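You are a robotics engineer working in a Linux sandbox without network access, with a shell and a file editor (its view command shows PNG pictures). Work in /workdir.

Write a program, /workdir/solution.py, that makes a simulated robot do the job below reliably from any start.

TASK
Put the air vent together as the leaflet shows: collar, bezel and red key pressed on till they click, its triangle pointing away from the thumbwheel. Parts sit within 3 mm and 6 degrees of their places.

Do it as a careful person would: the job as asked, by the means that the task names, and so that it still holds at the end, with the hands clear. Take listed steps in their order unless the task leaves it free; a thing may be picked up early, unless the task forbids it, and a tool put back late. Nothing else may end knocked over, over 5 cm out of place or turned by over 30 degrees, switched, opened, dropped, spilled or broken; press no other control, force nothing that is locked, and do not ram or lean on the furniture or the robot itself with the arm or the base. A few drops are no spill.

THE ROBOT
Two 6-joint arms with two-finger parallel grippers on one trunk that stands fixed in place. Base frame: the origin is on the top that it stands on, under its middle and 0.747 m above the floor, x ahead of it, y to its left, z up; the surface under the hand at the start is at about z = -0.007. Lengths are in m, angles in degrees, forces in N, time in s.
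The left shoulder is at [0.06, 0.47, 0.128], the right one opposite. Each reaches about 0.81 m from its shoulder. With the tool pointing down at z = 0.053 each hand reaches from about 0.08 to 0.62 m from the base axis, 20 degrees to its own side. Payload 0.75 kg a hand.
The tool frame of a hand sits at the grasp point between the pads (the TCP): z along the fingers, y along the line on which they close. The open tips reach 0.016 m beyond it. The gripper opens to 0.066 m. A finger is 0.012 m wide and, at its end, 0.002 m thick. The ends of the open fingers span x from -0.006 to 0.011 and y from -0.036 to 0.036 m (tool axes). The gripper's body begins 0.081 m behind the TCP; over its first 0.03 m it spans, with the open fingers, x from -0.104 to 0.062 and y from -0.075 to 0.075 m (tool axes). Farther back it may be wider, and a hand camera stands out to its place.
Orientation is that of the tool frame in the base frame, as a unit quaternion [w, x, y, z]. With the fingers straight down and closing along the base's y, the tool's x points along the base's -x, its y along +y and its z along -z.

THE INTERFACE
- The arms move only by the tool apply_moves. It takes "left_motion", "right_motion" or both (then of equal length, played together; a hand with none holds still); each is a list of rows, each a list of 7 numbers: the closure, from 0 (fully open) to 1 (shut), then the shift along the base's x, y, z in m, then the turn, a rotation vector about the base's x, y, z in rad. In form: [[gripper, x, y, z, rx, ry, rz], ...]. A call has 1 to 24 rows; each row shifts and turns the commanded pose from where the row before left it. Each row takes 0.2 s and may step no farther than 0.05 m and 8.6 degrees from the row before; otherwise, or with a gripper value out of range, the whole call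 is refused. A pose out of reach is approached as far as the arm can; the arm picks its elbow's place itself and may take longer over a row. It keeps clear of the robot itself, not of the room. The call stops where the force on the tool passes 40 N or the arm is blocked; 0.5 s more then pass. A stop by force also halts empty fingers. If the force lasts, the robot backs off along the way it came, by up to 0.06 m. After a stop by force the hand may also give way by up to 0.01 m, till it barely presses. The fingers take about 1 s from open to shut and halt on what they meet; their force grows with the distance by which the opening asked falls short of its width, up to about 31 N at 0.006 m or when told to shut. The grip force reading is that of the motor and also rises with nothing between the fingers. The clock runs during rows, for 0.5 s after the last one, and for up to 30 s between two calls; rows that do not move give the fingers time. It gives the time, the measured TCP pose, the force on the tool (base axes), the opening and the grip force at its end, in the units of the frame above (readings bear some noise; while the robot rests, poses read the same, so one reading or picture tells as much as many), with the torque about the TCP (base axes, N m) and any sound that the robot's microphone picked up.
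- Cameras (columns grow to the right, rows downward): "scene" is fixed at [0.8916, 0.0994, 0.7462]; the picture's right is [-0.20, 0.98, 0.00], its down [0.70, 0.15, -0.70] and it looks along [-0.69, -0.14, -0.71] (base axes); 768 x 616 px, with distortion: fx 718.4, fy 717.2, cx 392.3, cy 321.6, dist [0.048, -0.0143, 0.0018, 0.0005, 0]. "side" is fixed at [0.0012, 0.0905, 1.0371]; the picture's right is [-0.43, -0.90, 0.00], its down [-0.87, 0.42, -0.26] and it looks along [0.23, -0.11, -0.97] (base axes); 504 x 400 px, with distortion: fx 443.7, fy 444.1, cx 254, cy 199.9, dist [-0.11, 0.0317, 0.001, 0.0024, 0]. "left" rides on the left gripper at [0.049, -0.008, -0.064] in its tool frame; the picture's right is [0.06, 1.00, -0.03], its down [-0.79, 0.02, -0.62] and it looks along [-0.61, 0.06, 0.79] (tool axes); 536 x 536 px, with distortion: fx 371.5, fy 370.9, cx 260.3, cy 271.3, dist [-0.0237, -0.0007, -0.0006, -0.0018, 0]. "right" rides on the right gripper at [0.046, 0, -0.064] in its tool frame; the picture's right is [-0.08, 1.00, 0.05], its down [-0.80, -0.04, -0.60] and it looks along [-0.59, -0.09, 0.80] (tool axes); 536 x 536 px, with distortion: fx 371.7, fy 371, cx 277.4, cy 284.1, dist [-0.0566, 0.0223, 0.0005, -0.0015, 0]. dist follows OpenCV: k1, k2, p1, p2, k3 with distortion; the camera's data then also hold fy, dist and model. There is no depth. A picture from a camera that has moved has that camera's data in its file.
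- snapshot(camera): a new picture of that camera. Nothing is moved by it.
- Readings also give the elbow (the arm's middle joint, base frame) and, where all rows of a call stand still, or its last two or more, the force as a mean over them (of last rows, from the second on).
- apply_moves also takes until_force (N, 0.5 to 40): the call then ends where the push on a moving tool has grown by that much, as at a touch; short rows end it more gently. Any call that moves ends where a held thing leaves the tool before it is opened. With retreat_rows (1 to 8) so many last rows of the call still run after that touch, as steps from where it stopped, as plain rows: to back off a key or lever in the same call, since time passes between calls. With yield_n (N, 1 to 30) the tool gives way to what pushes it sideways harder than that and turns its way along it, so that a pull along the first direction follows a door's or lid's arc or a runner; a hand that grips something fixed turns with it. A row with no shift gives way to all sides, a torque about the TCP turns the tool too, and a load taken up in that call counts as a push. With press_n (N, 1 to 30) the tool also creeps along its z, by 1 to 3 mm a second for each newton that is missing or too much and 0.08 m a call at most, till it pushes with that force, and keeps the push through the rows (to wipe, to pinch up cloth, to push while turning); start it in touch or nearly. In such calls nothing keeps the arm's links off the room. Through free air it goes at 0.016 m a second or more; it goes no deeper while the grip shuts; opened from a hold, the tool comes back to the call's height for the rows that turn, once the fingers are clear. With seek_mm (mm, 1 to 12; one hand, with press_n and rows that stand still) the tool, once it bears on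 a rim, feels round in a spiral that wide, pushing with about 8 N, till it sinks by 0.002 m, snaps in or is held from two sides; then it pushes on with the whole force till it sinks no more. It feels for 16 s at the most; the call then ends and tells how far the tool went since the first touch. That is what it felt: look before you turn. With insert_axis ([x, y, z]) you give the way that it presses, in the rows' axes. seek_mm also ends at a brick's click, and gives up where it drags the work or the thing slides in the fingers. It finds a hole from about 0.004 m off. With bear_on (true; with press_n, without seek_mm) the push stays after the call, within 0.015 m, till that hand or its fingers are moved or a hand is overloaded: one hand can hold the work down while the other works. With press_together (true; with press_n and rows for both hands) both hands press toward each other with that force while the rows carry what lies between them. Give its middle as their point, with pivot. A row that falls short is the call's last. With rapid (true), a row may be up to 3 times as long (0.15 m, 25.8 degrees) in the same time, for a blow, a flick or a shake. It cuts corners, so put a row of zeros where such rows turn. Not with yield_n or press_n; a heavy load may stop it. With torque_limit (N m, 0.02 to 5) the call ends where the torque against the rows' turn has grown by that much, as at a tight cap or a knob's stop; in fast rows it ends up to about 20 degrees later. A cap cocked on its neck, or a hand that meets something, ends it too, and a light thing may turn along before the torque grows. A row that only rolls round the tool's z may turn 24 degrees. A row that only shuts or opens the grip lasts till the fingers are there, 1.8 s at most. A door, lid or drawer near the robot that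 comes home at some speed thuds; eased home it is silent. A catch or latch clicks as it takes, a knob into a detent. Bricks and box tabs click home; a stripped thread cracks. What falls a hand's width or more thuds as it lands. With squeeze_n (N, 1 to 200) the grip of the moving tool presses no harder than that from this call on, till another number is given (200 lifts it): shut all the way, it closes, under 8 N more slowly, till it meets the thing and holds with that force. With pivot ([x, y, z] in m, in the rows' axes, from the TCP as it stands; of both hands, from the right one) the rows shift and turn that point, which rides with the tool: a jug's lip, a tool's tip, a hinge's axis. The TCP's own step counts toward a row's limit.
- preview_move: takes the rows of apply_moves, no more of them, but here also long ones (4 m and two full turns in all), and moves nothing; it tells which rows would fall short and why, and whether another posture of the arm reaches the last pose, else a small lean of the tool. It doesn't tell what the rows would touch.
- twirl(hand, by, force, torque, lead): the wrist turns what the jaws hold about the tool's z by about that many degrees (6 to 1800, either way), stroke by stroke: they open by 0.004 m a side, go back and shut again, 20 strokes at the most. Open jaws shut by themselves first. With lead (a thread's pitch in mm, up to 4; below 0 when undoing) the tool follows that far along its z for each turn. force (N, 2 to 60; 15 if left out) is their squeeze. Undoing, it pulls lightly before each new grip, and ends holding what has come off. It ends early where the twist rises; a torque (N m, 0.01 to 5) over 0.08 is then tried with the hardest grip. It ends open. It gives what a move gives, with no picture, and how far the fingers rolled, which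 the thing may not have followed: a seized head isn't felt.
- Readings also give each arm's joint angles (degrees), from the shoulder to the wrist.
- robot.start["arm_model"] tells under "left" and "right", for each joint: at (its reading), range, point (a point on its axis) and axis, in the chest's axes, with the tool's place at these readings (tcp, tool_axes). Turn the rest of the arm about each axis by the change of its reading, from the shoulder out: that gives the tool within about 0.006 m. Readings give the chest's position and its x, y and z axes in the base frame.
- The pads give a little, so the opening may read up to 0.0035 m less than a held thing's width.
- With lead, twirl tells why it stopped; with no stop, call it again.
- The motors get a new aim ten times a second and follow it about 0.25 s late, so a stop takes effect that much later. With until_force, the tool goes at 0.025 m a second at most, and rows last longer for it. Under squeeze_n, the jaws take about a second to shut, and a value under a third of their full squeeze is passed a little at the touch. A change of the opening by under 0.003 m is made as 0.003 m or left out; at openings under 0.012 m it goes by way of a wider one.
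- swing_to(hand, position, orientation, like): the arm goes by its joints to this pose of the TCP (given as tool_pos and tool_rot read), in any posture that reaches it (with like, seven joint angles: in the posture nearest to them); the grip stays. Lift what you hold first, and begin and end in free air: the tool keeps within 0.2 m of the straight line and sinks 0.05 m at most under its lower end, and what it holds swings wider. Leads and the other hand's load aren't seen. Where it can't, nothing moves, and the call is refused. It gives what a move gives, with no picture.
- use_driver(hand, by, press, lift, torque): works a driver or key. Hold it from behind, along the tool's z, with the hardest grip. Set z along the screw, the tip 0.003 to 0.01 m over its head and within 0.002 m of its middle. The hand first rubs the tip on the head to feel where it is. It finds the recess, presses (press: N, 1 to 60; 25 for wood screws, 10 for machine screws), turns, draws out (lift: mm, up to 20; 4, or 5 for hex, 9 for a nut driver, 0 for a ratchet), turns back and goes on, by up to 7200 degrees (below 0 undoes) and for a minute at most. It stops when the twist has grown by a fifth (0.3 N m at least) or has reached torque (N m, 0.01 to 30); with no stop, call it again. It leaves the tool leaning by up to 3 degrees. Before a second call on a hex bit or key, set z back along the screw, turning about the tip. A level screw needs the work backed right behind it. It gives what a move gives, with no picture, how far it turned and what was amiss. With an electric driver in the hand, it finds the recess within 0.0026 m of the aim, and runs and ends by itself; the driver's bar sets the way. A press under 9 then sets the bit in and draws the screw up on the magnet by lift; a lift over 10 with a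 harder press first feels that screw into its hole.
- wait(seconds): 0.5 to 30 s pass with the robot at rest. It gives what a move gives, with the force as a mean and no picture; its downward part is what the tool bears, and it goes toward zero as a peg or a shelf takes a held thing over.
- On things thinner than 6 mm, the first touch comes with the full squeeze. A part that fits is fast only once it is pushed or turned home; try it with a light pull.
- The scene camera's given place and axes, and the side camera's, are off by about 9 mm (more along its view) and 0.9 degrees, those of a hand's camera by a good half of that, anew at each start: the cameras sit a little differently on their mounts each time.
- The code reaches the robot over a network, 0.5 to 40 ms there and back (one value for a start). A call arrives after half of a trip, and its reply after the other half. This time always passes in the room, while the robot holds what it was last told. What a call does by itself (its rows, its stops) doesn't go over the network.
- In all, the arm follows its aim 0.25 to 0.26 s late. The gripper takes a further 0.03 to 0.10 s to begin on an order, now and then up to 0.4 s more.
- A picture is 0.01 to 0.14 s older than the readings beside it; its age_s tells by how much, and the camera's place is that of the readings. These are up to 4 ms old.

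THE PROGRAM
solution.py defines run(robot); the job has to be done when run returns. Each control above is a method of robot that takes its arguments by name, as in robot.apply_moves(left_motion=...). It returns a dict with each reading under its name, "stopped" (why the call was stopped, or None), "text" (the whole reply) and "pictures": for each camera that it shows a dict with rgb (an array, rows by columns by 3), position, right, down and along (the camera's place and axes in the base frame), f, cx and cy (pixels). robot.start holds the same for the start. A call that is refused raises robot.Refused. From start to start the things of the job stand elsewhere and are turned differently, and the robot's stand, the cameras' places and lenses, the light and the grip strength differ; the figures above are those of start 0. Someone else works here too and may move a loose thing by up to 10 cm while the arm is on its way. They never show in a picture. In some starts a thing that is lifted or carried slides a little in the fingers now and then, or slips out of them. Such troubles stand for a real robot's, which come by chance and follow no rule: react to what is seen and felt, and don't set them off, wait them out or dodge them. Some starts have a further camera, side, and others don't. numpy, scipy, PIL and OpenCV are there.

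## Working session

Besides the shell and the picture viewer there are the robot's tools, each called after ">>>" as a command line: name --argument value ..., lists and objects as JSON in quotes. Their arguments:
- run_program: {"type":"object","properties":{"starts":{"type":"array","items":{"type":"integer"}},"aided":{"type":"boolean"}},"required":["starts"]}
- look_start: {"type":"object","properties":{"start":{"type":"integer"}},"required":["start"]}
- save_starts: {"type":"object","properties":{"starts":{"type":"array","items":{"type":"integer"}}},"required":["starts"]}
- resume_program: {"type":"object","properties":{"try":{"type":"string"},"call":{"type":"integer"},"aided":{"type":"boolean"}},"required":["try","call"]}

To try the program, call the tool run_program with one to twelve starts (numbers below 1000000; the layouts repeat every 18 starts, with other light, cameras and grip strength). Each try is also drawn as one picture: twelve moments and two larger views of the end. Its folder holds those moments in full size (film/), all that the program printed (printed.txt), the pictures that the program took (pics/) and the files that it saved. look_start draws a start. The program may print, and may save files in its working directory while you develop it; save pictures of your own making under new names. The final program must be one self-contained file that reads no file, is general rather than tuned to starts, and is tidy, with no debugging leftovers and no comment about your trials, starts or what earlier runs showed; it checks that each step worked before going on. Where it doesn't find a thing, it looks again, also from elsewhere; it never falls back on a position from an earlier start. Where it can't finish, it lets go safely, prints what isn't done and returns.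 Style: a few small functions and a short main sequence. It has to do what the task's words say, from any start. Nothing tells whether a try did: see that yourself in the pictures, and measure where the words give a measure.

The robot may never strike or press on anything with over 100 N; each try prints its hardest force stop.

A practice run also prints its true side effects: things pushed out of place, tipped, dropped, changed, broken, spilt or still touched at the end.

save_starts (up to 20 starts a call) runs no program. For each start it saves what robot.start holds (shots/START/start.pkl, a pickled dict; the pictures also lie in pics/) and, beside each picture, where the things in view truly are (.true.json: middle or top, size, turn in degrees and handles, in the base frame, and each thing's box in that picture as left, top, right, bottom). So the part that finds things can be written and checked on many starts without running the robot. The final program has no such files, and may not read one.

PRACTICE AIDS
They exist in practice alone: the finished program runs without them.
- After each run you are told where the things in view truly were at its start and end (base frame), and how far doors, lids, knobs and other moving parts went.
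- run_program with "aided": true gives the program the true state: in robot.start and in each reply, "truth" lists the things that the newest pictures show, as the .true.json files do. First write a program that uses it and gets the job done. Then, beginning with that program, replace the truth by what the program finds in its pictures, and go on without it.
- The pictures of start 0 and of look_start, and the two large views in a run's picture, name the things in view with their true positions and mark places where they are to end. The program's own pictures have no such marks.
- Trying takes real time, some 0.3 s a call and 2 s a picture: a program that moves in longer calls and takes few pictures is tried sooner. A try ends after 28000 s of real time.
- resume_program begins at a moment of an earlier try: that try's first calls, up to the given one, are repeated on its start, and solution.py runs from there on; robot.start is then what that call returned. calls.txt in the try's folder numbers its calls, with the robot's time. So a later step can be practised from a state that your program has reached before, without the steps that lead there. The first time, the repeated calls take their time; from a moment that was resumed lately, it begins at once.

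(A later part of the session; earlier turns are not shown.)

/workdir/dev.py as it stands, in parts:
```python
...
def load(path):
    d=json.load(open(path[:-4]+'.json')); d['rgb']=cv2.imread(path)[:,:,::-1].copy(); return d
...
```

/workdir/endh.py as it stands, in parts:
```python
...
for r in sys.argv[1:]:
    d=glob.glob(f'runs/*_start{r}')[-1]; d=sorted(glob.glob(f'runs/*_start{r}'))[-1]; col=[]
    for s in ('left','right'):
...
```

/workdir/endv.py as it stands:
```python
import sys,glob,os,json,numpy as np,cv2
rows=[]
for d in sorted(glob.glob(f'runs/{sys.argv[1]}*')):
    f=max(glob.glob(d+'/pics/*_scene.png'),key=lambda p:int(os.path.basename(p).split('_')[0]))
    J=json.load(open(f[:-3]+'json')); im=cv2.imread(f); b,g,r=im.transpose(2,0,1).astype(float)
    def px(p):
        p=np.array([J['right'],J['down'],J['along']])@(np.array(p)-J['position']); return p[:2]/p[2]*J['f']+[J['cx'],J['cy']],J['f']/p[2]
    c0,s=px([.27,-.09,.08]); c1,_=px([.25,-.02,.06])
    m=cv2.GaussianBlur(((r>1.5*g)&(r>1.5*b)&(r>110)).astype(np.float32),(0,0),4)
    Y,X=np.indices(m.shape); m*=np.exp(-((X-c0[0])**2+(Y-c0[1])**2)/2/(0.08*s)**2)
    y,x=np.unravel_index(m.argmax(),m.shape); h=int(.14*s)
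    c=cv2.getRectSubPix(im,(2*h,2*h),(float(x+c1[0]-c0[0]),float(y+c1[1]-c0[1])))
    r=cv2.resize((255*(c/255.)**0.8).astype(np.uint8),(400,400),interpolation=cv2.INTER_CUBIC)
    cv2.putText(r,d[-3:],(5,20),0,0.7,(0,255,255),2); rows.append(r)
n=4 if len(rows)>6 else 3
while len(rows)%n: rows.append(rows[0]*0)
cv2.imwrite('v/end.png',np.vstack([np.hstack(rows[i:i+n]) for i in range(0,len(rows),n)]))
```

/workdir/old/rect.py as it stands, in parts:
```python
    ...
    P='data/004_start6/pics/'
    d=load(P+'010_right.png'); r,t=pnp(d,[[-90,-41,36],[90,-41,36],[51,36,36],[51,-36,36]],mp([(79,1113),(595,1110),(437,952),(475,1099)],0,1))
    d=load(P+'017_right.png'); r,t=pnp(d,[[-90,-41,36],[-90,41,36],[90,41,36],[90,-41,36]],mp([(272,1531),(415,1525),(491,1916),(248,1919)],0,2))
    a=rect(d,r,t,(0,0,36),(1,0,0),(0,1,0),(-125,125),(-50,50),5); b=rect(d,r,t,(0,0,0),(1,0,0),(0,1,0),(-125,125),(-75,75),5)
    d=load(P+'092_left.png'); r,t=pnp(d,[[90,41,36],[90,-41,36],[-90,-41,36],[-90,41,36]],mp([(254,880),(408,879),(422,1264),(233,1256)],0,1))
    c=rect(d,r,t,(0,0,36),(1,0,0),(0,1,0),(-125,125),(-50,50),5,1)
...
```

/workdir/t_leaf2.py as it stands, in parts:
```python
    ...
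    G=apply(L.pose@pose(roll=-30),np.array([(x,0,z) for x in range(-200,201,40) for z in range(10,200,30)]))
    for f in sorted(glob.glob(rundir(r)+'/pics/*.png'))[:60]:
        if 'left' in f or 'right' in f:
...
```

>>> run_program --starts '[450,451,452,453,454,455]'

```text
start 450: the program ran to its end; ended at 939 s after 896 calls; force stops 0; side effects: none; picture: runs/065_start450/film.png
truly, at the start (base frame, m): short vane middle [0.292, 0.276, 0.014], turned 177.0 degrees; short vane middle [0.29, 0.244, 0.014], turned 177.0 degrees; short vane middle [0.288, 0.212, 0.014], turned 177.0 degrees; short vane middle [0.286, 0.18, 0.014], turned 177.0 degrees; short vane middle [0.284, 0.147, 0.014], turned 177.0 degrees; long slat middle [0.204, -0.237, 0.014], turned 77.0 degrees; tabbed slat middle [0.234, -0.244, 0.017], turned -103.0 degrees; long slat middle [0.175, -0.23, 0.014], turned 77.0 degrees; long slat middle [0.263, -0.251, 0.014], turned -103.0 degrees; thumbwheel middle [0.161, -0.095, 0.01], turned -39.0 degrees; vent collar middle [0.435, 0.183, 0.011], turned -102.0 degrees; vent bezel middle [0.432, -0.256, 0.002], turned -95.0 degrees; hazard key middle [0.49, -0.087, -0.001], turned 54.0 degrees; vent housing middle [0.297, -0.002, 0.019], turned -90.0 degrees; vane stand middle [0.288, 0.212, 0.007], turned -3.0 degrees; wheel stand middle [0.437, -0.008, 0.009], turned -134.0 degrees
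truly, at the end (base frame, m): short vane middle [0.298, 0.068, 0.03], turned 179.0 degrees; short vane middle [0.298, 0.041, 0.03], turned 179.0 degrees; short vane middle [0.297, 0.015, 0.03], turned 179.0 degrees; short vane middle [0.297, -0.011, 0.03], turned 179.0 degrees; short vane middle [0.296, -0.037, 0.03], turned 179.0 degrees; long slat middle [0.324, 0.015, 0.062], turned -91.0 degrees; tabbed slat middle [0.288, 0.015, 0.065], turned -91.0 degrees; long slat middle [0.306, 0.015, 0.062], turned -91.0 degrees; long slat middle [0.27, 0.015, 0.062], turned -91.0 degrees; thumbwheel middle [0.282, -0.075, 0.065], turned -91.0 degrees; vent collar middle [0.297, -0.002, 0.05], turned -91.0 degrees; vent bezel middle [0.297, -0.002, 0.073], turned -91.0 degrees; hazard key middle [0.318, -0.076, 0.084], turned -91.0 degrees; slat stand middle [0.219, -0.239, 0.007], turned -104.0 degrees; vane stand middle [0.289, 0.21, 0.007], turned -3.0 degrees; vent housing middle [0.297, -0.002, 0.019], turned -91.0 degrees

start 451: the program ran to its end; ended at 1107 s after 941 calls; force stops 0; side effects: none; picture: runs/065_start451/film.png
truly, at the start (base frame, m): short vane middle [0.035, 0.251, 0.013], turned 170.0 degrees; short vane middle [0.029, 0.219, 0.013], turned 170.0 degrees; short vane middle [0.024, 0.187, 0.013], turned 170.0 degrees; short vane middle [0.018, 0.155, 0.013], turned 170.0 degrees; short vane middle [0.013, 0.123, 0.013], turned 170.0 degrees; long slat middle [0.27, -0.266, 0.013], turned 129.0 degrees; tabbed slat middle [0.222, -0.304, 0.016], turned 129.0 degrees; long slat middle [0.198, -0.323, 0.013], turned 129.0 degrees; long slat middle [0.246, -0.285, 0.013], turned 129.0 degrees; thumbwheel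 middle [0.06, -0.072, 0.008], turned -3.0 degrees; vent collar middle [0.194, 0.245, 0.009], turned -73.0 degrees; vent bezel middle [0.449, -0.265, 0.0], turned -178.0 degrees; hazard key middle [0.275, 0.025, -0.003], turned -82.0 degrees; wheel stand middle [0.313, -0.073, 0.005], turned -96.0 degrees; leaflet middle [0.478, 0.089, 0.123], turned -76.0 degrees; vent housing middle [0.156, -0.005, 0.017], turned -76.0 degrees
truly, at the end (base frame, m): short vane middle [0.164, -0.039, 0.029], turned -166.0 degrees; short vane middle [0.158, -0.013, 0.029], turned 13.0 degrees; short vane middle [0.152, 0.012, 0.029], turned 14.0 degrees; short vane middle [0.146, 0.038, 0.029], turned 14.0 degrees; short vane middle [0.139, 0.064, 0.029], turned 14.0 degrees; long slat middle [0.16, 0.014, 0.061], turned 104.0 degrees; tabbed slat middle [0.143, 0.01, 0.064], turned 104.0 degrees; long slat middle [0.178, 0.018, 0.061], turned -77.0 degrees; long slat middle [0.125, 0.006, 0.061], turned 104.0 degrees; thumbwheel middle [0.159, -0.08, 0.064], turned -76.0 degrees; vent collar middle [0.155, -0.004, 0.049], turned -76.0 degrees; vent bezel middle [0.155, -0.004, 0.072], turned -76.0 degrees; hazard key middle [0.195, -0.071, 0.083], turned -77.0 degrees; slat stand middle [0.233, -0.295, 0.005], turned -51.0 degrees; detailing brush middle [0.425, 0.447, 0.001], turned -81.0 degrees; wheel stand middle [0.313, -0.073, 0.005], turned -96.0 degrees
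the collar is not where it was; looking again

start 452: the program ran to its end; ended at 968 s after 881 calls; force stops 0; side effects: none; picture: runs/065_start452/film.png
truly, at the start (base frame, m): short vane middle [0.249, 0.249, 0.016], turned 136.0 degrees; short vane middle [0.226, 0.226, 0.016], turned 136.0 degrees; short vane middle [0.203, 0.202, 0.016], turned 136.0 degrees; short vane middle [0.181, 0.179, 0.016], turned 136.0 degrees; short vane middle [0.158, 0.155, 0.016], turned 136.0 degrees; long slat middle [0.26, -0.362, 0.016], turned -113.0 degrees; tabbed slat middle [0.204, -0.339, 0.019], turned -113.0 degrees; long slat middle [0.175, -0.327, 0.016], turned 67.0 degrees; long slat middle [0.232, -0.351, 0.016], turned 67.0 degrees; thumbwheel middle [0.08, -0.183, 0.012], turned 102.0 degrees; vent collar middle [0.425, 0.129, 0.013], turned -96.0 degrees; vent bezel middle [0.403, -0.315, 0.004], turned 94.0 degrees; hazard key middle [0.387, -0.064, 0.001], turned 10.0 degrees; vent housing middle [0.259, -0.055, 0.021], turned -94.0 degrees; vane stand middle [0.203, 0.202, 0.008], turned -44.0 degrees; cleaner bottle middle [0.6, -0.62, 0.092], turned -99.0 degrees
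truly, at the end (base frame, m): short vane middle [0.256, -0.09, 0.032], turned 176.0 degrees; short vane middle [0.258, -0.064, 0.032], turned -4.0 degrees; short vane middle [0.26, -0.037, 0.032], turned -4.0 degrees; short vane middle [0.262, -0.011, 0.032], turned 176.0 degrees; short vane middle [0.264, 0.016, 0.032], turned 176.0 degrees; long slat middle [0.287, -0.04, 0.064], turned 86.0 degrees; tabbed slat middle [0.251, -0.037, 0.067], turned -94.0 degrees; long slat middle [0.269, -0.038, 0.064], turned 86.0 degrees; long slat middle [0.232, -0.036, 0.064], turned 86.0 degrees; thumbwheel middle [0.239, -0.128, 0.067], turned -94.0 degrees; vent collar middle [0.258, -0.054, 0.052], turned -94.0 degrees; vent bezel middle [0.258, -0.054, 0.075], turned -94.0 degrees; hazard key middle [0.275, -0.13, 0.087], turned -94.0 degrees; slat stand middle [0.218, -0.344, 0.008], turned -113.0 degrees; vane stand middle [0.204, 0.203, 0.008], turned -44.0 degrees; wheel stand middle [0.384, -0.145, 0.008], turned -59.0 degrees

start 453: the program ran to its end; ended at 984 s after 919 calls; force stops 0; side effects: none; picture: runs/065_start453/film.png
truly, at the start (base frame, m): short vane middle [0.044, 0.276, 0.017], turned -124.0 degrees; short vane middle [0.072, 0.257, 0.017], turned -124.0 degrees; short vane middle [0.101, 0.238, 0.017], turned -124.0 degrees; short vane middle [0.129, 0.219, 0.017], turned -124.0 degrees; short vane middle [0.158, 0.2, 0.017], turned -123.0 degrees; long slat middle [0.169, -0.242, 0.017], turned 118.0 degrees; tabbed slat middle [0.197, -0.227, 0.02], turned 118.0 degrees; long slat middle [0.14, -0.257, 0.017], turned 118.0 degrees; long slat middle [0.226, -0.213, 0.017], turned 117.0 degrees; thumbwheel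 middle [0.355, -0.105, 0.012], turned 81.0 degrees; vent collar middle [0.352, 0.306, 0.013], turned 98.0 degrees; vent bezel middle [0.381, -0.303, 0.004], turned -76.0 degrees; hazard key middle [0.44, -0.099, 0.001], turned -14.0 degrees; vent housing middle [0.264, 0.017, 0.022], turned -80.0 degrees; wheel stand middle [0.406, 0.014, 0.009], turned -40.0 degrees; leaflet middle [0.59, 0.09, 0.127], turned -80.0 degrees
truly, at the end (base frame, m): short vane middle [0.266, 0.008, 0.034], turned 10.0 degrees; short vane middle [0.261, 0.036, 0.034], turned 10.0 degrees; short vane middle [0.256, 0.063, 0.034], turned 10.0 degrees; short vane middle [0.251, 0.09, 0.034], turned 10.0 degrees; long slat middle [0.27, 0.037, 0.067], turned -80.0 degrees; tabbed slat middle [0.251, 0.033, 0.07], turned -80.0 degrees; long slat middle [0.232, 0.03, 0.067], turned -80.0 degrees; long slat middle [0.288, 0.041, 0.067], turned -80.0 degrees; thumbwheel middle [0.263, -0.062, 0.07], turned -80.0 degrees; vent collar middle [0.263, 0.018, 0.055], turned -80.0 degrees; vent bezel middle [0.263, 0.018, 0.079], turned -80.0 degrees; hazard key middle [0.3, -0.054, 0.091], turned -79.0 degrees; slat stand middle [0.183, -0.234, 0.009], turned -63.0 degrees; vane stand middle [0.102, 0.237, 0.009], turned 56.0 degrees; detailing brush middle [0.521, 0.448, 0.004], turned -66.0 degrees; vent housing middle [0.263, 0.018, 0.022], turned -80.0 degrees

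start 454: the program ran to its end; ended at 919 s after 848 calls; force stops 0; side effects: none; picture: runs/065_start454/film.png
truly, at the start (base frame, m): short vane middle [0.185, -0.369, 0.01], turned 21.0 degrees; short vane middle [0.174, -0.341, 0.01], turned 21.0 degrees; short vane middle [0.163, -0.313, 0.01], turned -158.0 degrees; short vane middle [0.152, -0.285, 0.01], turned 21.0 degrees; short vane middle [0.142, -0.257, 0.01], turned -160.0 degrees; long slat middle [0.132, 0.228, 0.01], turned -87.0 degrees; tabbed slat middle [0.104, 0.227, 0.013], turned 93.0 degrees; long slat middle [0.16, 0.23, 0.01], turned -87.0 degrees; long slat middle [0.076, 0.225, 0.01], turned 93.0 degrees; thumbwheel middle [0.298, -0.016, 0.006], turned -46.0 degrees; vent collar middle [0.334, 0.241, 0.007], turned -102.0 degrees; vent bezel middle [0.372, -0.292, -0.001], turned 0.0 degrees; hazard key middle [0.06, -0.148, -0.004], turned 133.0 degrees; detailing brush middle [0.532, 0.399, 0.0], turned -94.0 degrees; vane stand middle [0.163, -0.313, 0.003], turned -159.0 degrees; wheel stand middle [0.381, -0.091, 0.005], turned -85.0 degrees
truly, at the end (base frame, m): short vane middle [0.208, 0.022, 0.025], turned 180.0 degrees; short vane middle [0.208, -0.002, 0.025], turned 180.0 degrees; short vane middle [0.208, -0.026, 0.025], turned 180.0 degrees; short vane middle [0.208, -0.05, 0.025], turned 0.0 degrees; short vane middle [0.208, -0.075, 0.025], turned 180.0 degrees; long slat middle [0.182, -0.027, 0.054], turned -90.0 degrees; tabbed slat middle [0.199, -0.027, 0.057], turned 90.0 degrees; long slat middle [0.216, -0.027, 0.054], turned -90.0 degrees; long slat middle [0.233, -0.027, 0.054], turned 90.0 degrees; thumbwheel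 middle [0.194, -0.11, 0.057], turned -90.0 degrees; vent collar middle [0.207, -0.042, 0.044], turned -90.0 degrees; vent bezel middle [0.207, -0.042, 0.065], turned -90.0 degrees; hazard key middle [0.228, -0.11, 0.075], turned -90.0 degrees; vane stand middle [0.164, -0.313, 0.003], turned -159.0 degrees; slat stand middle [0.117, 0.226, 0.003], turned 93.0 degrees; cleaner bottle middle [0.507, -0.52, 0.083], turned -64.0 degrees

start 455: the program ran to its end; ended at 1087 s after 1297 calls; force stops 0; side effects: none; picture: runs/065_start455/film.png
truly, at the start (base frame, m): short vane middle [0.159, -0.212, 0.012], turned 165.0 degrees; short vane middle [0.15, -0.243, 0.012], turned 165.0 degrees; short vane middle [0.142, -0.274, 0.012], turned 165.0 degrees; short vane middle [0.134, -0.304, 0.012], turned 165.0 degrees; short vane middle [0.125, -0.335, 0.012], turned 165.0 degrees; long slat middle [0.134, 0.224, 0.012], turned 92.0 degrees; tabbed slat middle [0.163, 0.225, 0.015], turned -88.0 degrees; long slat middle [0.104, 0.223, 0.012], turned 92.0 degrees; long slat middle [0.193, 0.225, 0.012], turned -88.0 degrees; thumbwheel middle [0.137, -0.075, 0.008], turned 92.0 degrees; vent collar middle [0.401, 0.222, 0.009], turned -89.0 degrees; vent bezel middle [0.371, -0.31, 0.0], turned -81.0 degrees; hazard key middle [0.151, 0.064, -0.003], turned -91.0 degrees; wheel stand middle [0.397, -0.052, 0.005], turned -144.0 degrees; vent housing middle [0.252, -0.039, 0.017], turned -94.0 degrees; leaflet middle [0.574, -0.093, 0.124], turned -91.0 degrees
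truly, at the end (base frame, m): short vane middle [0.254, 0.003, 0.028], turned -4.0 degrees; short vane middle [0.252, -0.022, 0.028], turned 176.0 degrees; short vane middle [0.251, -0.048, 0.028], turned -4.0 degrees; short vane middle [0.249, -0.073, 0.028], turned -4.0 degrees; long slat middle [0.261, -0.023, 0.059], turned 86.0 degrees; tabbed slat middle [0.243, -0.022, 0.062], turned -94.0 degrees; long slat middle [0.279, -0.024, 0.059], turned 86.0 degrees; long slat middle [0.225, -0.021, 0.059], turned -94.0 degrees; thumbwheel middle [0.233, -0.11, 0.062], turned 86.0 degrees; vent collar middle [0.251, -0.039, 0.048], turned -94.0 degrees; vent bezel middle [0.251, -0.039, 0.07], turned -94.0 degrees; hazard key middle [0.268, -0.113, 0.082], turned -94.0 degrees; vane stand middle [0.142, -0.273, 0.005], turned -15.0 degrees; slat stand middle [0.149, 0.222, 0.005], turned -89.0 degrees; vent housing middle [0.251, -0.039, 0.017], turned -94.0 degrees; detailing brush middle [0.582, 0.402, 0.0], turned -36.0 degrees
the vane does not sit right; looking again
```

```bash
cd /workdir && cat > vanes.py <<'E'
# vanes.py START...: the last pictures of each hand that were taken near the vent, enlarged on it
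import sys,glob,os,json,numpy as np,cv2
rows=[]
for a in sys.argv[1:]:
    r,x,y=a.split(','); d=sorted(glob.glob(f'runs/*_start{r}'))[-1]; c=np.array([float(x),float(y),0.04])
    fs=sorted(glob.glob(d+'/pics/*.png'),key=lambda p:int(os.path.basename(p).split('_')[0])); tri=[i for i,f in enumerate(fs) if f.endswith('scene.png') and i>6 and all(g.endswith(('left.png','right.png')) for g in fs[i-2:i]) and fs[i-1][-8:]!=fs[i-2][-8:]]
    row=[]
    for k in eval(os.environ.get('K','(14,17,20,-1)')):
        best=max(fs[tri[k]-2:tri[k]],key=lambda f:np.linalg.norm(c-json.load(open(f[:-3]+'json'))['position']))
        J=json.load(open(best[:-3]+'json')); p=np.array([J['right'],J['down'],J['along']])@(c-J['position']); q=p[:2]/p[2]*J['f']+[J['cx'],J['cy']]; h=int(.115*J['f']/p[2])
        im=cv2.resize((255*(cv2.getRectSubPix(cv2.imread(best),(2*h,2*h),tuple(map(float,q)))/255.)**0.55).astype(np.uint8),(400,400),interpolation=cv2.INTER_CUBIC)
        im=cv2.rotate(im,cv2.ROTATE_180); cv2.putText(im,r+' '+os.path.basename(best)[:-4],(5,20),0,0.6,(0,255,255),2); row.append(im)
    rows.append(np.hstack(row))
cv2.imwrite('v/a.png',np.vstack(rows))
E
K="(15,18,21,-1)" python3 vanes.py 446,0.257,0.002 453,0.263,0.018 455,0.251,-0.039; python3 endv.py '06[45]'
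```

```text
(no output)
```

View /workdir/v/a.png

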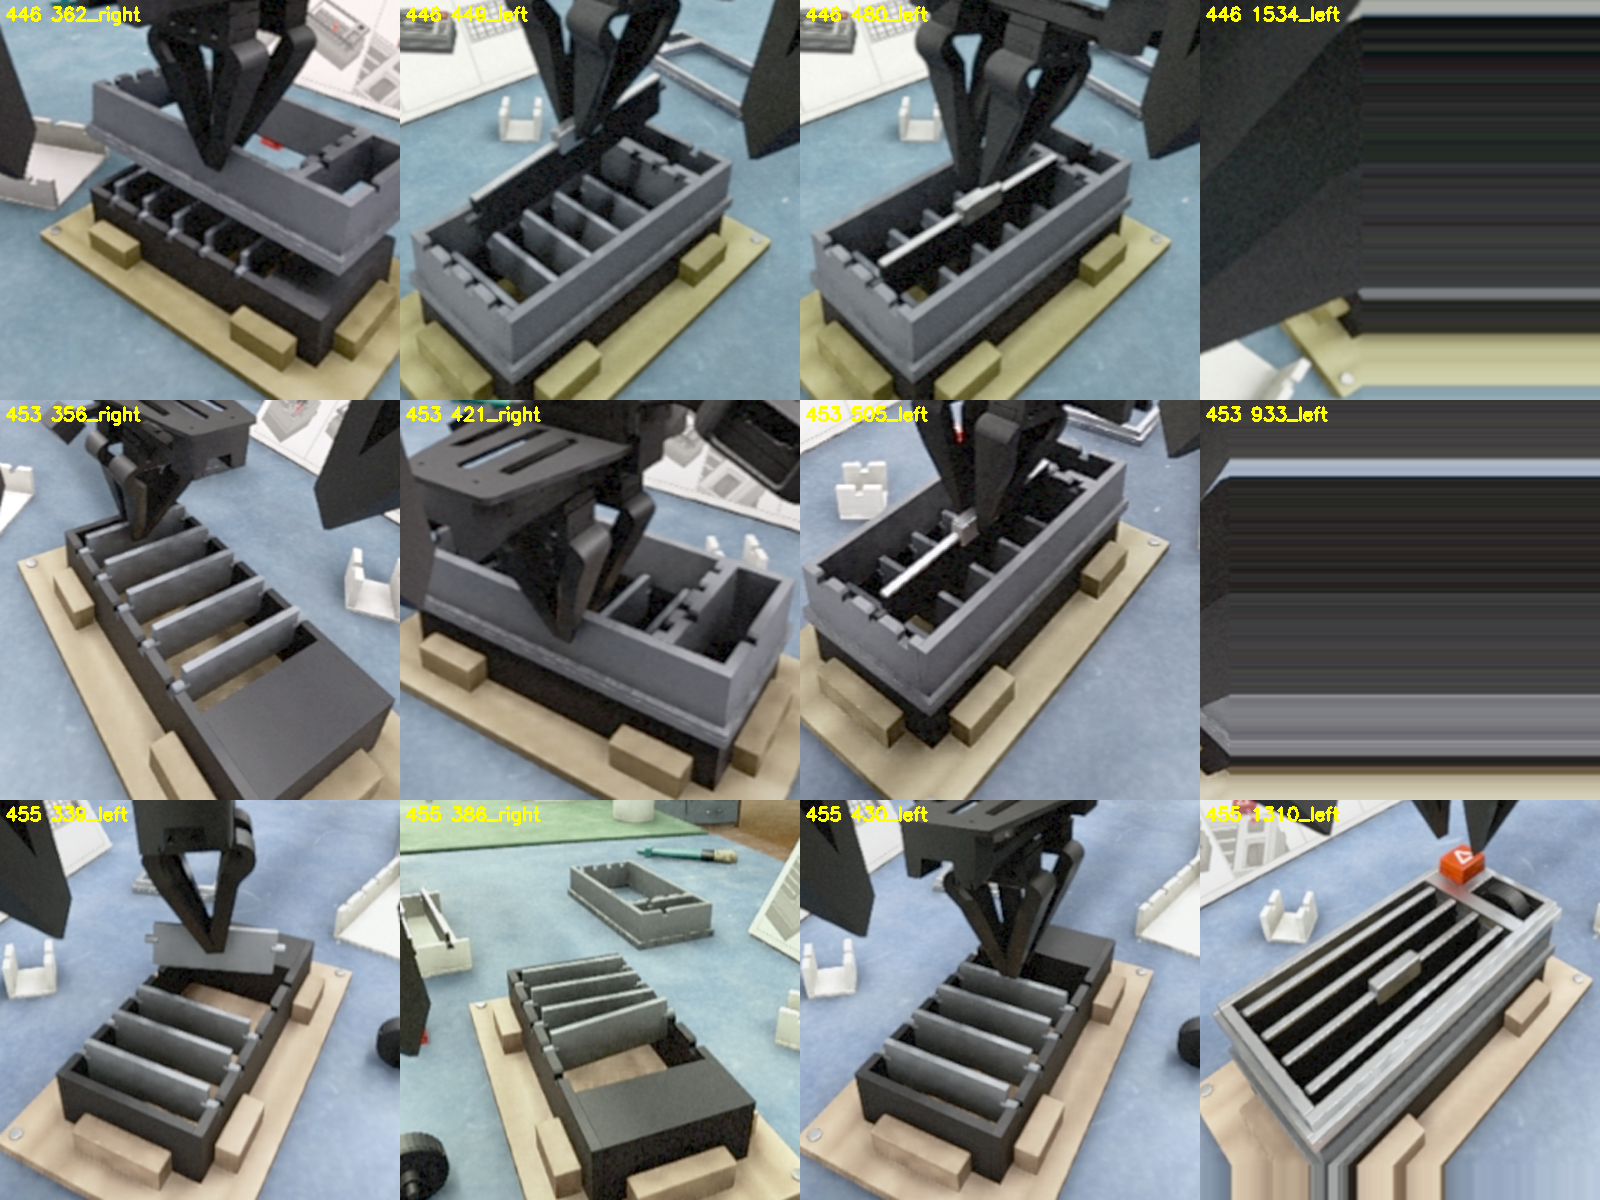

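View /workdir/v/end.png

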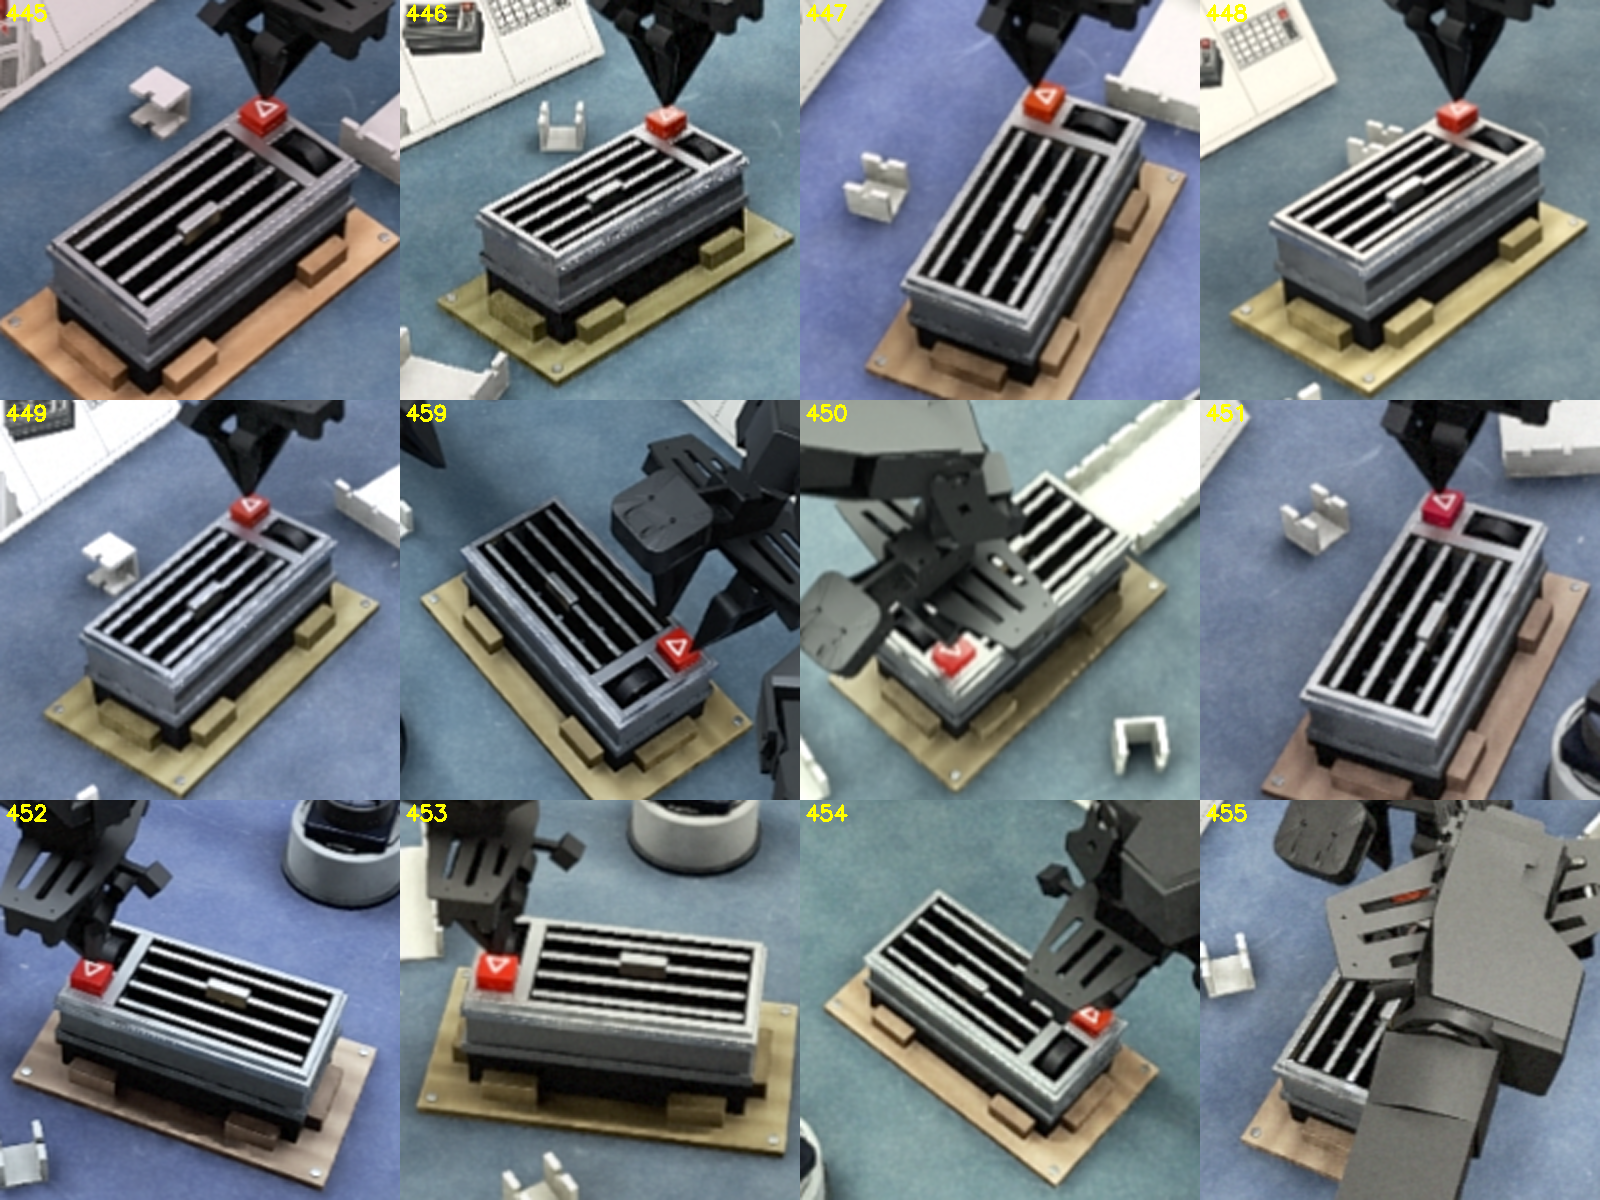

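>>> run_program --starts '[456,457,458,460,461,462]'

```text
start 456: the program ran to its end; ended at 948 s after 866 calls; force stops 0; side effects: none; picture: runs/066_start456/film.png
truly, at the start (base frame, m): short vane middle [0.315, 0.244, 0.011], turned 178.0 degrees; short vane middle [0.313, 0.212, 0.011], turned 178.0 degrees; short vane middle [0.312, 0.181, 0.011], turned 178.0 degrees; short vane middle [0.311, 0.149, 0.011], turned 178.0 degrees; short vane middle [0.31, 0.117, 0.011], turned 178.0 degrees; long slat middle [0.278, -0.373, 0.011], turned -95.0 degrees; tabbed slat middle [0.189, -0.365, 0.014], turned 85.0 degrees; long slat middle [0.248, -0.37, 0.011], turned 85.0 degrees; long slat middle [0.219, -0.368, 0.011], turned -95.0 degrees; thumbwheel middle [0.444, -0.048, 0.007], turned -70.0 degrees; vent collar middle [0.456, 0.175, 0.008], turned -78.0 degrees; vent bezel middle [0.404, -0.296, 0.0], turned -106.0 degrees; hazard key middle [0.082, 0.121, -0.003], turned -32.0 degrees; vent housing middle [0.3, -0.069, 0.016], turned -92.0 degrees; wheel stand middle [0.419, -0.11, 0.004], turned -104.0 degrees; vane stand middle [0.312, 0.181, 0.004], turned -2.0 degrees
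truly, at the end (base frame, m): short vane middle [0.303, -0.002, 0.027], turned 177.0 degrees; short vane middle [0.302, -0.027, 0.027], turned 177.0 degrees; short vane middle [0.301, -0.053, 0.027], turned 177.0 degrees; short vane middle [0.3, -0.079, 0.027], turned 177.0 degrees; short vane middle [0.298, -0.104, 0.027], turned -3.0 degrees; long slat middle [0.327, -0.055, 0.058], turned 87.0 degrees; tabbed slat middle [0.292, -0.053, 0.061], turned -93.0 degrees; long slat middle [0.274, -0.052, 0.058], turned 87.0 degrees; long slat middle [0.309, -0.054, 0.058], turned 87.0 degrees; thumbwheel middle [0.282, -0.142, 0.061], turned -93.0 degrees; vent collar middle [0.3, -0.069, 0.047], turned -93.0 degrees; vent bezel middle [0.3, -0.069, 0.069], turned -93.0 degrees; hazard key middle [0.318, -0.143, 0.08], turned -93.0 degrees; slat stand middle [0.235, -0.367, 0.004], turned -95.0 degrees; vane stand middle [0.312, 0.182, 0.004], turned -2.0 degrees; vent housing middle [0.3, -0.069, 0.016], turned -93.0 degrees

start 457: the program ran to its end; ended at 1022 s after 959 calls; force stops 0; side effects: none; picture: runs/066_start457/film.png
truly, at the start (base frame, m): short vane middle [0.252, -0.205, 0.015], turned -167.0 degrees; short vane middle [0.259, -0.235, 0.015], turned -167.0 degrees; short vane middle [0.266, -0.266, 0.015], turned -167.0 degrees; short vane middle [0.273, -0.297, 0.015], turned -167.0 degrees; short vane middle [0.281, -0.327, 0.015], turned -167.0 degrees; long slat middle [0.08, 0.291, 0.015], turned 152.0 degrees; tabbed slat middle [0.052, 0.239, 0.018], turned 152.0 degrees; long slat middle [0.038, 0.213, 0.015], turned 152.0 degrees; long slat middle [0.066, 0.265, 0.015], turned 152.0 degrees; thumbwheel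 middle [0.153, 0.07, 0.01], turned -124.0 degrees; vent collar middle [0.339, 0.235, 0.011], turned -66.0 degrees; vent bezel middle [0.552, -0.217, 0.003], turned 4.0 degrees; hazard key middle [0.091, 0.025, 0.0], turned -72.0 degrees; wheel stand middle [0.417, 0.033, 0.007], turned -55.0 degrees; vent housing middle [0.241, 0.033, 0.019], turned -79.0 degrees; leaflet middle [0.571, 0.103, 0.126], turned -79.0 degrees
truly, at the end (base frame, m): short vane middle [0.239, 0.049, 0.031], turned 12.0 degrees; short vane middle [0.243, 0.024, 0.031], turned -168.0 degrees; long slat middle [0.213, 0.043, 0.061], turned 102.0 degrees; tabbed slat middle [0.23, 0.047, 0.064], turned -78.0 degrees; long slat middle [0.264, 0.054, 0.061], turned -78.0 degrees; long slat middle [0.247, 0.051, 0.061], turned 102.0 degrees; thumbwheel middle [0.243, -0.041, 0.064], turned 102.0 degrees; vent collar middle [0.241, 0.033, 0.05], turned -78.0 degrees; vent bezel middle [0.241, 0.033, 0.072], turned -78.0 degrees; hazard key middle [0.277, -0.033, 0.083], turned -78.0 degrees; vane stand middle [0.267, -0.265, 0.007], turned 14.0 degrees; slat stand middle [0.059, 0.252, 0.007], turned -28.0 degrees; detailing brush middle [0.452, 0.567, 0.004], turned -86.0 degrees; cleaner bottle middle [0.661, -0.404, 0.099], turned -59.0 degrees

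start 458: the program ran to its end; ended at 992 s after 873 calls; force stops 0; side effects: none; picture: runs/066_start458/film.png
truly, at the start (base frame, m): short vane middle [0.218, 0.329, 0.014], turned -159.0 degrees; short vane middle [0.23, 0.298, 0.014], turned -159.0 degrees; short vane middle [0.242, 0.267, 0.014], turned 22.0 degrees; short vane middle [0.254, 0.237, 0.014], turned -159.0 degrees; short vane middle [0.266, 0.206, 0.014], turned -159.0 degrees; long slat middle [0.193, -0.274, 0.014], turned 90.0 degrees; tabbed slat middle [0.162, -0.274, 0.017], turned 90.0 degrees; long slat middle [0.255, -0.274, 0.014], turned 90.0 degrees; long slat middle [0.224, -0.274, 0.014], turned 90.0 degrees; thumbwheel middle [0.137, -0.149, 0.009], turned 84.0 degrees; vent collar middle [0.375, 0.276, 0.01], turned -85.0 degrees; vent bezel middle [0.422, -0.418, 0.001], turned 160.0 degrees; hazard key middle [0.39, 0.037, -0.002], turned -12.0 degrees; vane stand middle [0.242, 0.267, 0.006], turned 21.0 degrees; vent housing middle [0.25, -0.019, 0.019], turned -83.0 degrees; wheel stand middle [0.42, -0.053, 0.006], turned -103.0 degrees
truly, at the end (base frame, m): short vane middle [0.242, 0.052, 0.03], turned -173.0 degrees; short vane middle [0.246, 0.025, 0.03], turned -173.0 degrees; short vane middle [0.249, -0.002, 0.03], turned 7.0 degrees; short vane middle [0.252, -0.028, 0.03], turned -173.0 degrees; short vane middle [0.256, -0.055, 0.03], turned -173.0 degrees; long slat middle [0.258, -0.001, 0.063], turned -83.0 degrees; tabbed slat middle [0.239, -0.003, 0.066], turned 97.0 degrees; long slat middle [0.221, -0.005, 0.063], turned 97.0 degrees; long slat middle [0.276, 0.001, 0.063], turned 97.0 degrees; thumbwheel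 middle [0.245, -0.096, 0.066], turned 97.0 degrees; vent collar middle [0.25, -0.019, 0.051], turned -83.0 degrees; vent bezel middle [0.25, -0.019, 0.074], turned -83.0 degrees; hazard key middle [0.282, -0.091, 0.086], turned -84.0 degrees; slat stand middle [0.207, -0.273, 0.006], turned -91.0 degrees; vane stand middle [0.242, 0.269, 0.006], turned 22.0 degrees; vent housing middle [0.25, -0.019, 0.019], turned -83.0 degrees

start 460: the program ran to its end; ended at 1180 s after 1352 calls; force stops 0; side effects: none; picture: runs/066_start460/film.png
truly, at the start (base frame, m): short vane middle [0.105, 0.297, 0.011], turned -159.0 degrees; short vane middle [0.115, 0.27, 0.011], turned -159.0 degrees; short vane middle [0.126, 0.242, 0.011], turned -159.0 degrees; short vane middle [0.136, 0.214, 0.011], turned -159.0 degrees; short vane middle [0.147, 0.187, 0.011], turned -159.0 degrees; long slat middle [0.273, -0.257, 0.011], turned 92.0 degrees; tabbed slat middle [0.328, -0.255, 0.013], turned 92.0 degrees; long slat middle [0.245, -0.257, 0.011], turned 92.0 degrees; long slat middle [0.3, -0.256, 0.011], turned 92.0 degrees; thumbwheel middle [0.309, 0.014, 0.007], turned -13.0 degrees; vent collar middle [0.391, 0.314, 0.007], turned -122.0 degrees; vent bezel middle [0.484, -0.363, 0.0], turned 166.0 degrees; hazard key middle [0.284, 0.111, -0.003], turned -64.0 degrees; wheel stand middle [0.351, -0.052, 0.004], turned -62.0 degrees; leaflet middle [0.522, -0.05, 0.123], turned -88.0 degrees; vent housing middle [0.22, -0.046, 0.015], turned -87.0 degrees
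truly, at the end (base frame, m): short vane middle [0.218, -0.006, 0.025], turned 3.0 degrees; short vane middle [0.219, -0.03, 0.025], turned -177.0 degrees; short vane middle [0.221, -0.054, 0.025], turned -177.0 degrees; short vane middle [0.222, -0.078, 0.025], turned -177.0 degrees; long slat middle [0.227, -0.03, 0.054], turned 93.0 degrees; tabbed slat middle [0.211, -0.031, 0.057], turned 93.0 degrees; long slat middle [0.243, -0.029, 0.054], turned 93.0 degrees; long slat middle [0.194, -0.032, 0.054], turned 93.0 degrees; thumbwheel middle [0.211, -0.113, 0.057], turned -87.0 degrees; vent collar middle [0.22, -0.046, 0.044], turned -87.0 degrees; vent bezel middle [0.22, -0.046, 0.064], turned -87.0 degrees; hazard key middle [0.243, -0.112, 0.075], turned -87.0 degrees; slat stand middle [0.285, -0.257, 0.004], turned -89.0 degrees; vane stand middle [0.125, 0.245, 0.004], turned 20.0 degrees; vent housing middle [0.22, -0.046, 0.015], turned -87.0 degrees; detailing brush middle [0.546, 0.388, 0.002], turned -34.0 degrees

start 461: the program ran to its end; ended at 1018 s after 1055 calls; force stops 0; side effects: none; picture: runs/066_start461/film.png
truly, at the start (base frame, m): short vane middle [0.097, 0.238, 0.017], turned 177.0 degrees; short vane middle [0.095, 0.203, 0.017], turned 177.0 degrees; short vane middle [0.093, 0.169, 0.017], turned 177.0 degrees; short vane middle [0.092, 0.135, 0.017], turned 177.0 degrees; short vane middle [0.09, 0.1, 0.017], turned 177.0 degrees; long slat middle [0.251, -0.233, 0.017], turned 84.0 degrees; tabbed slat middle [0.187, -0.226, 0.02], turned 84.0 degrees; long slat middle [0.155, -0.223, 0.017], turned 84.0 degrees; long slat middle [0.219, -0.23, 0.017], turned 84.0 degrees; thumbwheel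 middle [0.391, 0.019, 0.012], turned -15.0 degrees; vent collar middle [0.351, 0.382, 0.013], turned -150.0 degrees; vent bezel middle [0.427, -0.25, 0.004], turned -99.0 degrees; hazard key middle [0.386, 0.188, 0.0], turned -146.0 degrees; vent housing middle [0.265, -0.006, 0.021], turned -79.0 degrees; wheel stand middle [0.444, -0.043, 0.009], turned -49.0 degrees; slat stand middle [0.203, -0.228, 0.009], turned -96.0 degrees
truly, at the end (base frame, m): long slat middle [0.271, 0.014, 0.067], turned 101.0 degrees; tabbed slat middle [0.252, 0.01, 0.07], turned 101.0 degrees; long slat middle [0.289, 0.017, 0.067], turned -79.0 degrees; long slat middle [0.233, 0.006, 0.067], turned 101.0 degrees; thumbwheel middle [0.264, -0.086, 0.07], turned -79.0 degrees; vent collar middle [0.264, -0.005, 0.055], turned -79.0 degrees; vent bezel middle [0.264, -0.005, 0.079], turned -79.0 degrees; hazard key middle [0.302, -0.078, 0.091], turned -79.0 degrees; slat stand middle [0.203, -0.228, 0.009], turned -96.0 degrees; vane stand middle [0.093, 0.171, 0.009], turned -2.0 degrees; vent housing middle [0.264, -0.005, 0.021], turned -79.0 degrees

start 462: the program ran to its end; ended at 1274 s after 1549 calls; force stops 0; side effects: none; picture: runs/066_start462/film.png
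truly, at the start (base frame, m): short vane middle [0.224, 0.294, 0.011], turned -164.0 degrees; short vane middle [0.232, 0.265, 0.011], turned -164.0 degrees; short vane middle [0.24, 0.237, 0.011], turned -164.0 degrees; short vane middle [0.248, 0.208, 0.011], turned -164.0 degrees; short vane middle [0.256, 0.18, 0.011], turned -164.0 degrees; long slat middle [0.247, -0.247, 0.011], turned 123.0 degrees; tabbed slat middle [0.2, -0.277, 0.014], turned 123.0 degrees; long slat middle [0.177, -0.293, 0.011], turned 123.0 degrees; long slat middle [0.224, -0.262, 0.011], turned 123.0 degrees; thumbwheel middle [0.372, 0.082, 0.007], turned 132.0 degrees; vent collar middle [0.396, 0.252, 0.008], turned 113.0 degrees; vent bezel middle [0.415, -0.375, 0.0], turned 170.0 degrees; hazard key middle [0.119, 0.286, -0.003], turned -16.0 degrees; vent housing middle [0.275, -0.028, 0.015], turned -83.0 degrees; wheel stand middle [0.422, -0.12, 0.004], turned -31.0 degrees; leaflet middle [0.57, -0.058, 0.123], turned -76.0 degrees
truly, at the end (base frame, m): short vane middle [0.277, -0.036, 0.026], turned 7.0 degrees; short vane middle [0.273, -0.012, 0.026], turned 7.0 degrees; short vane middle [0.27, 0.012, 0.026], turned 8.0 degrees; short vane middle [0.267, 0.035, 0.026], turned 8.0 degrees; long slat middle [0.281, -0.012, 0.054], turned 97.0 degrees; tabbed slat middle [0.265, -0.013, 0.057], turned 97.0 degrees; long slat middle [0.298, -0.009, 0.054], turned -83.0 degrees; long slat middle [0.249, -0.016, 0.054], turned 97.0 degrees; thumbwheel middle [0.271, -0.097, 0.057], turned 97.0 degrees; vent collar middle [0.275, -0.028, 0.044], turned -83.0 degrees; vent bezel middle [0.275, -0.028, 0.065], turned -83.0 degrees; hazard key middle [0.304, -0.093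, 0.075], turned -83.0 degrees; slat stand middle [0.211, -0.271, 0.004], turned -58.0 degrees; vane stand middle [0.239, 0.238, 0.004], turned 16.0 degrees; wheel stand middle [0.422, -0.12, 0.004], turned -31.0 degrees; vent housing middle [0.275, -0.028, 0.015], turned -83.0 degrees
the thumbwheel is not where it was; looking again
```

```bash
cd /workdir && K="(24,25,26,29)" python3 vanes.py 455,0.251,-0.039 && cp v/a.png /tmp/1.png && K="(14,15,17,18)" python3 vanes.py 457,0.241,0.033 460,0.22,-0.046 461,0.264,-0.005 462,0.275,-0.028 && python3 -c "
import cv2,numpy as np
cv2.imwrite('v/a.png',cv2.resize(np.vstack([cv2.imread('/tmp/1.png'),cv2.imread('v/a.png')]),None,fx=.8,fy=.8,interpolation=cv2.INTER_AREA))"; python3 endv.py 066; cmp solution.py old/solution_064.py && echo unchanged; grep -n -E "open\(|pickle|truth|DBG|imwrite|import " solution.py
```

```text
unchanged
6:import collections
7:import contextlib
8:import itertools
9:import re
11:import cv2
12:import numpy as np
13:from numpy.linalg import inv, norm
14:from scipy.optimize import least_squares
15:from scipy.spatial.transform import Rotation
```

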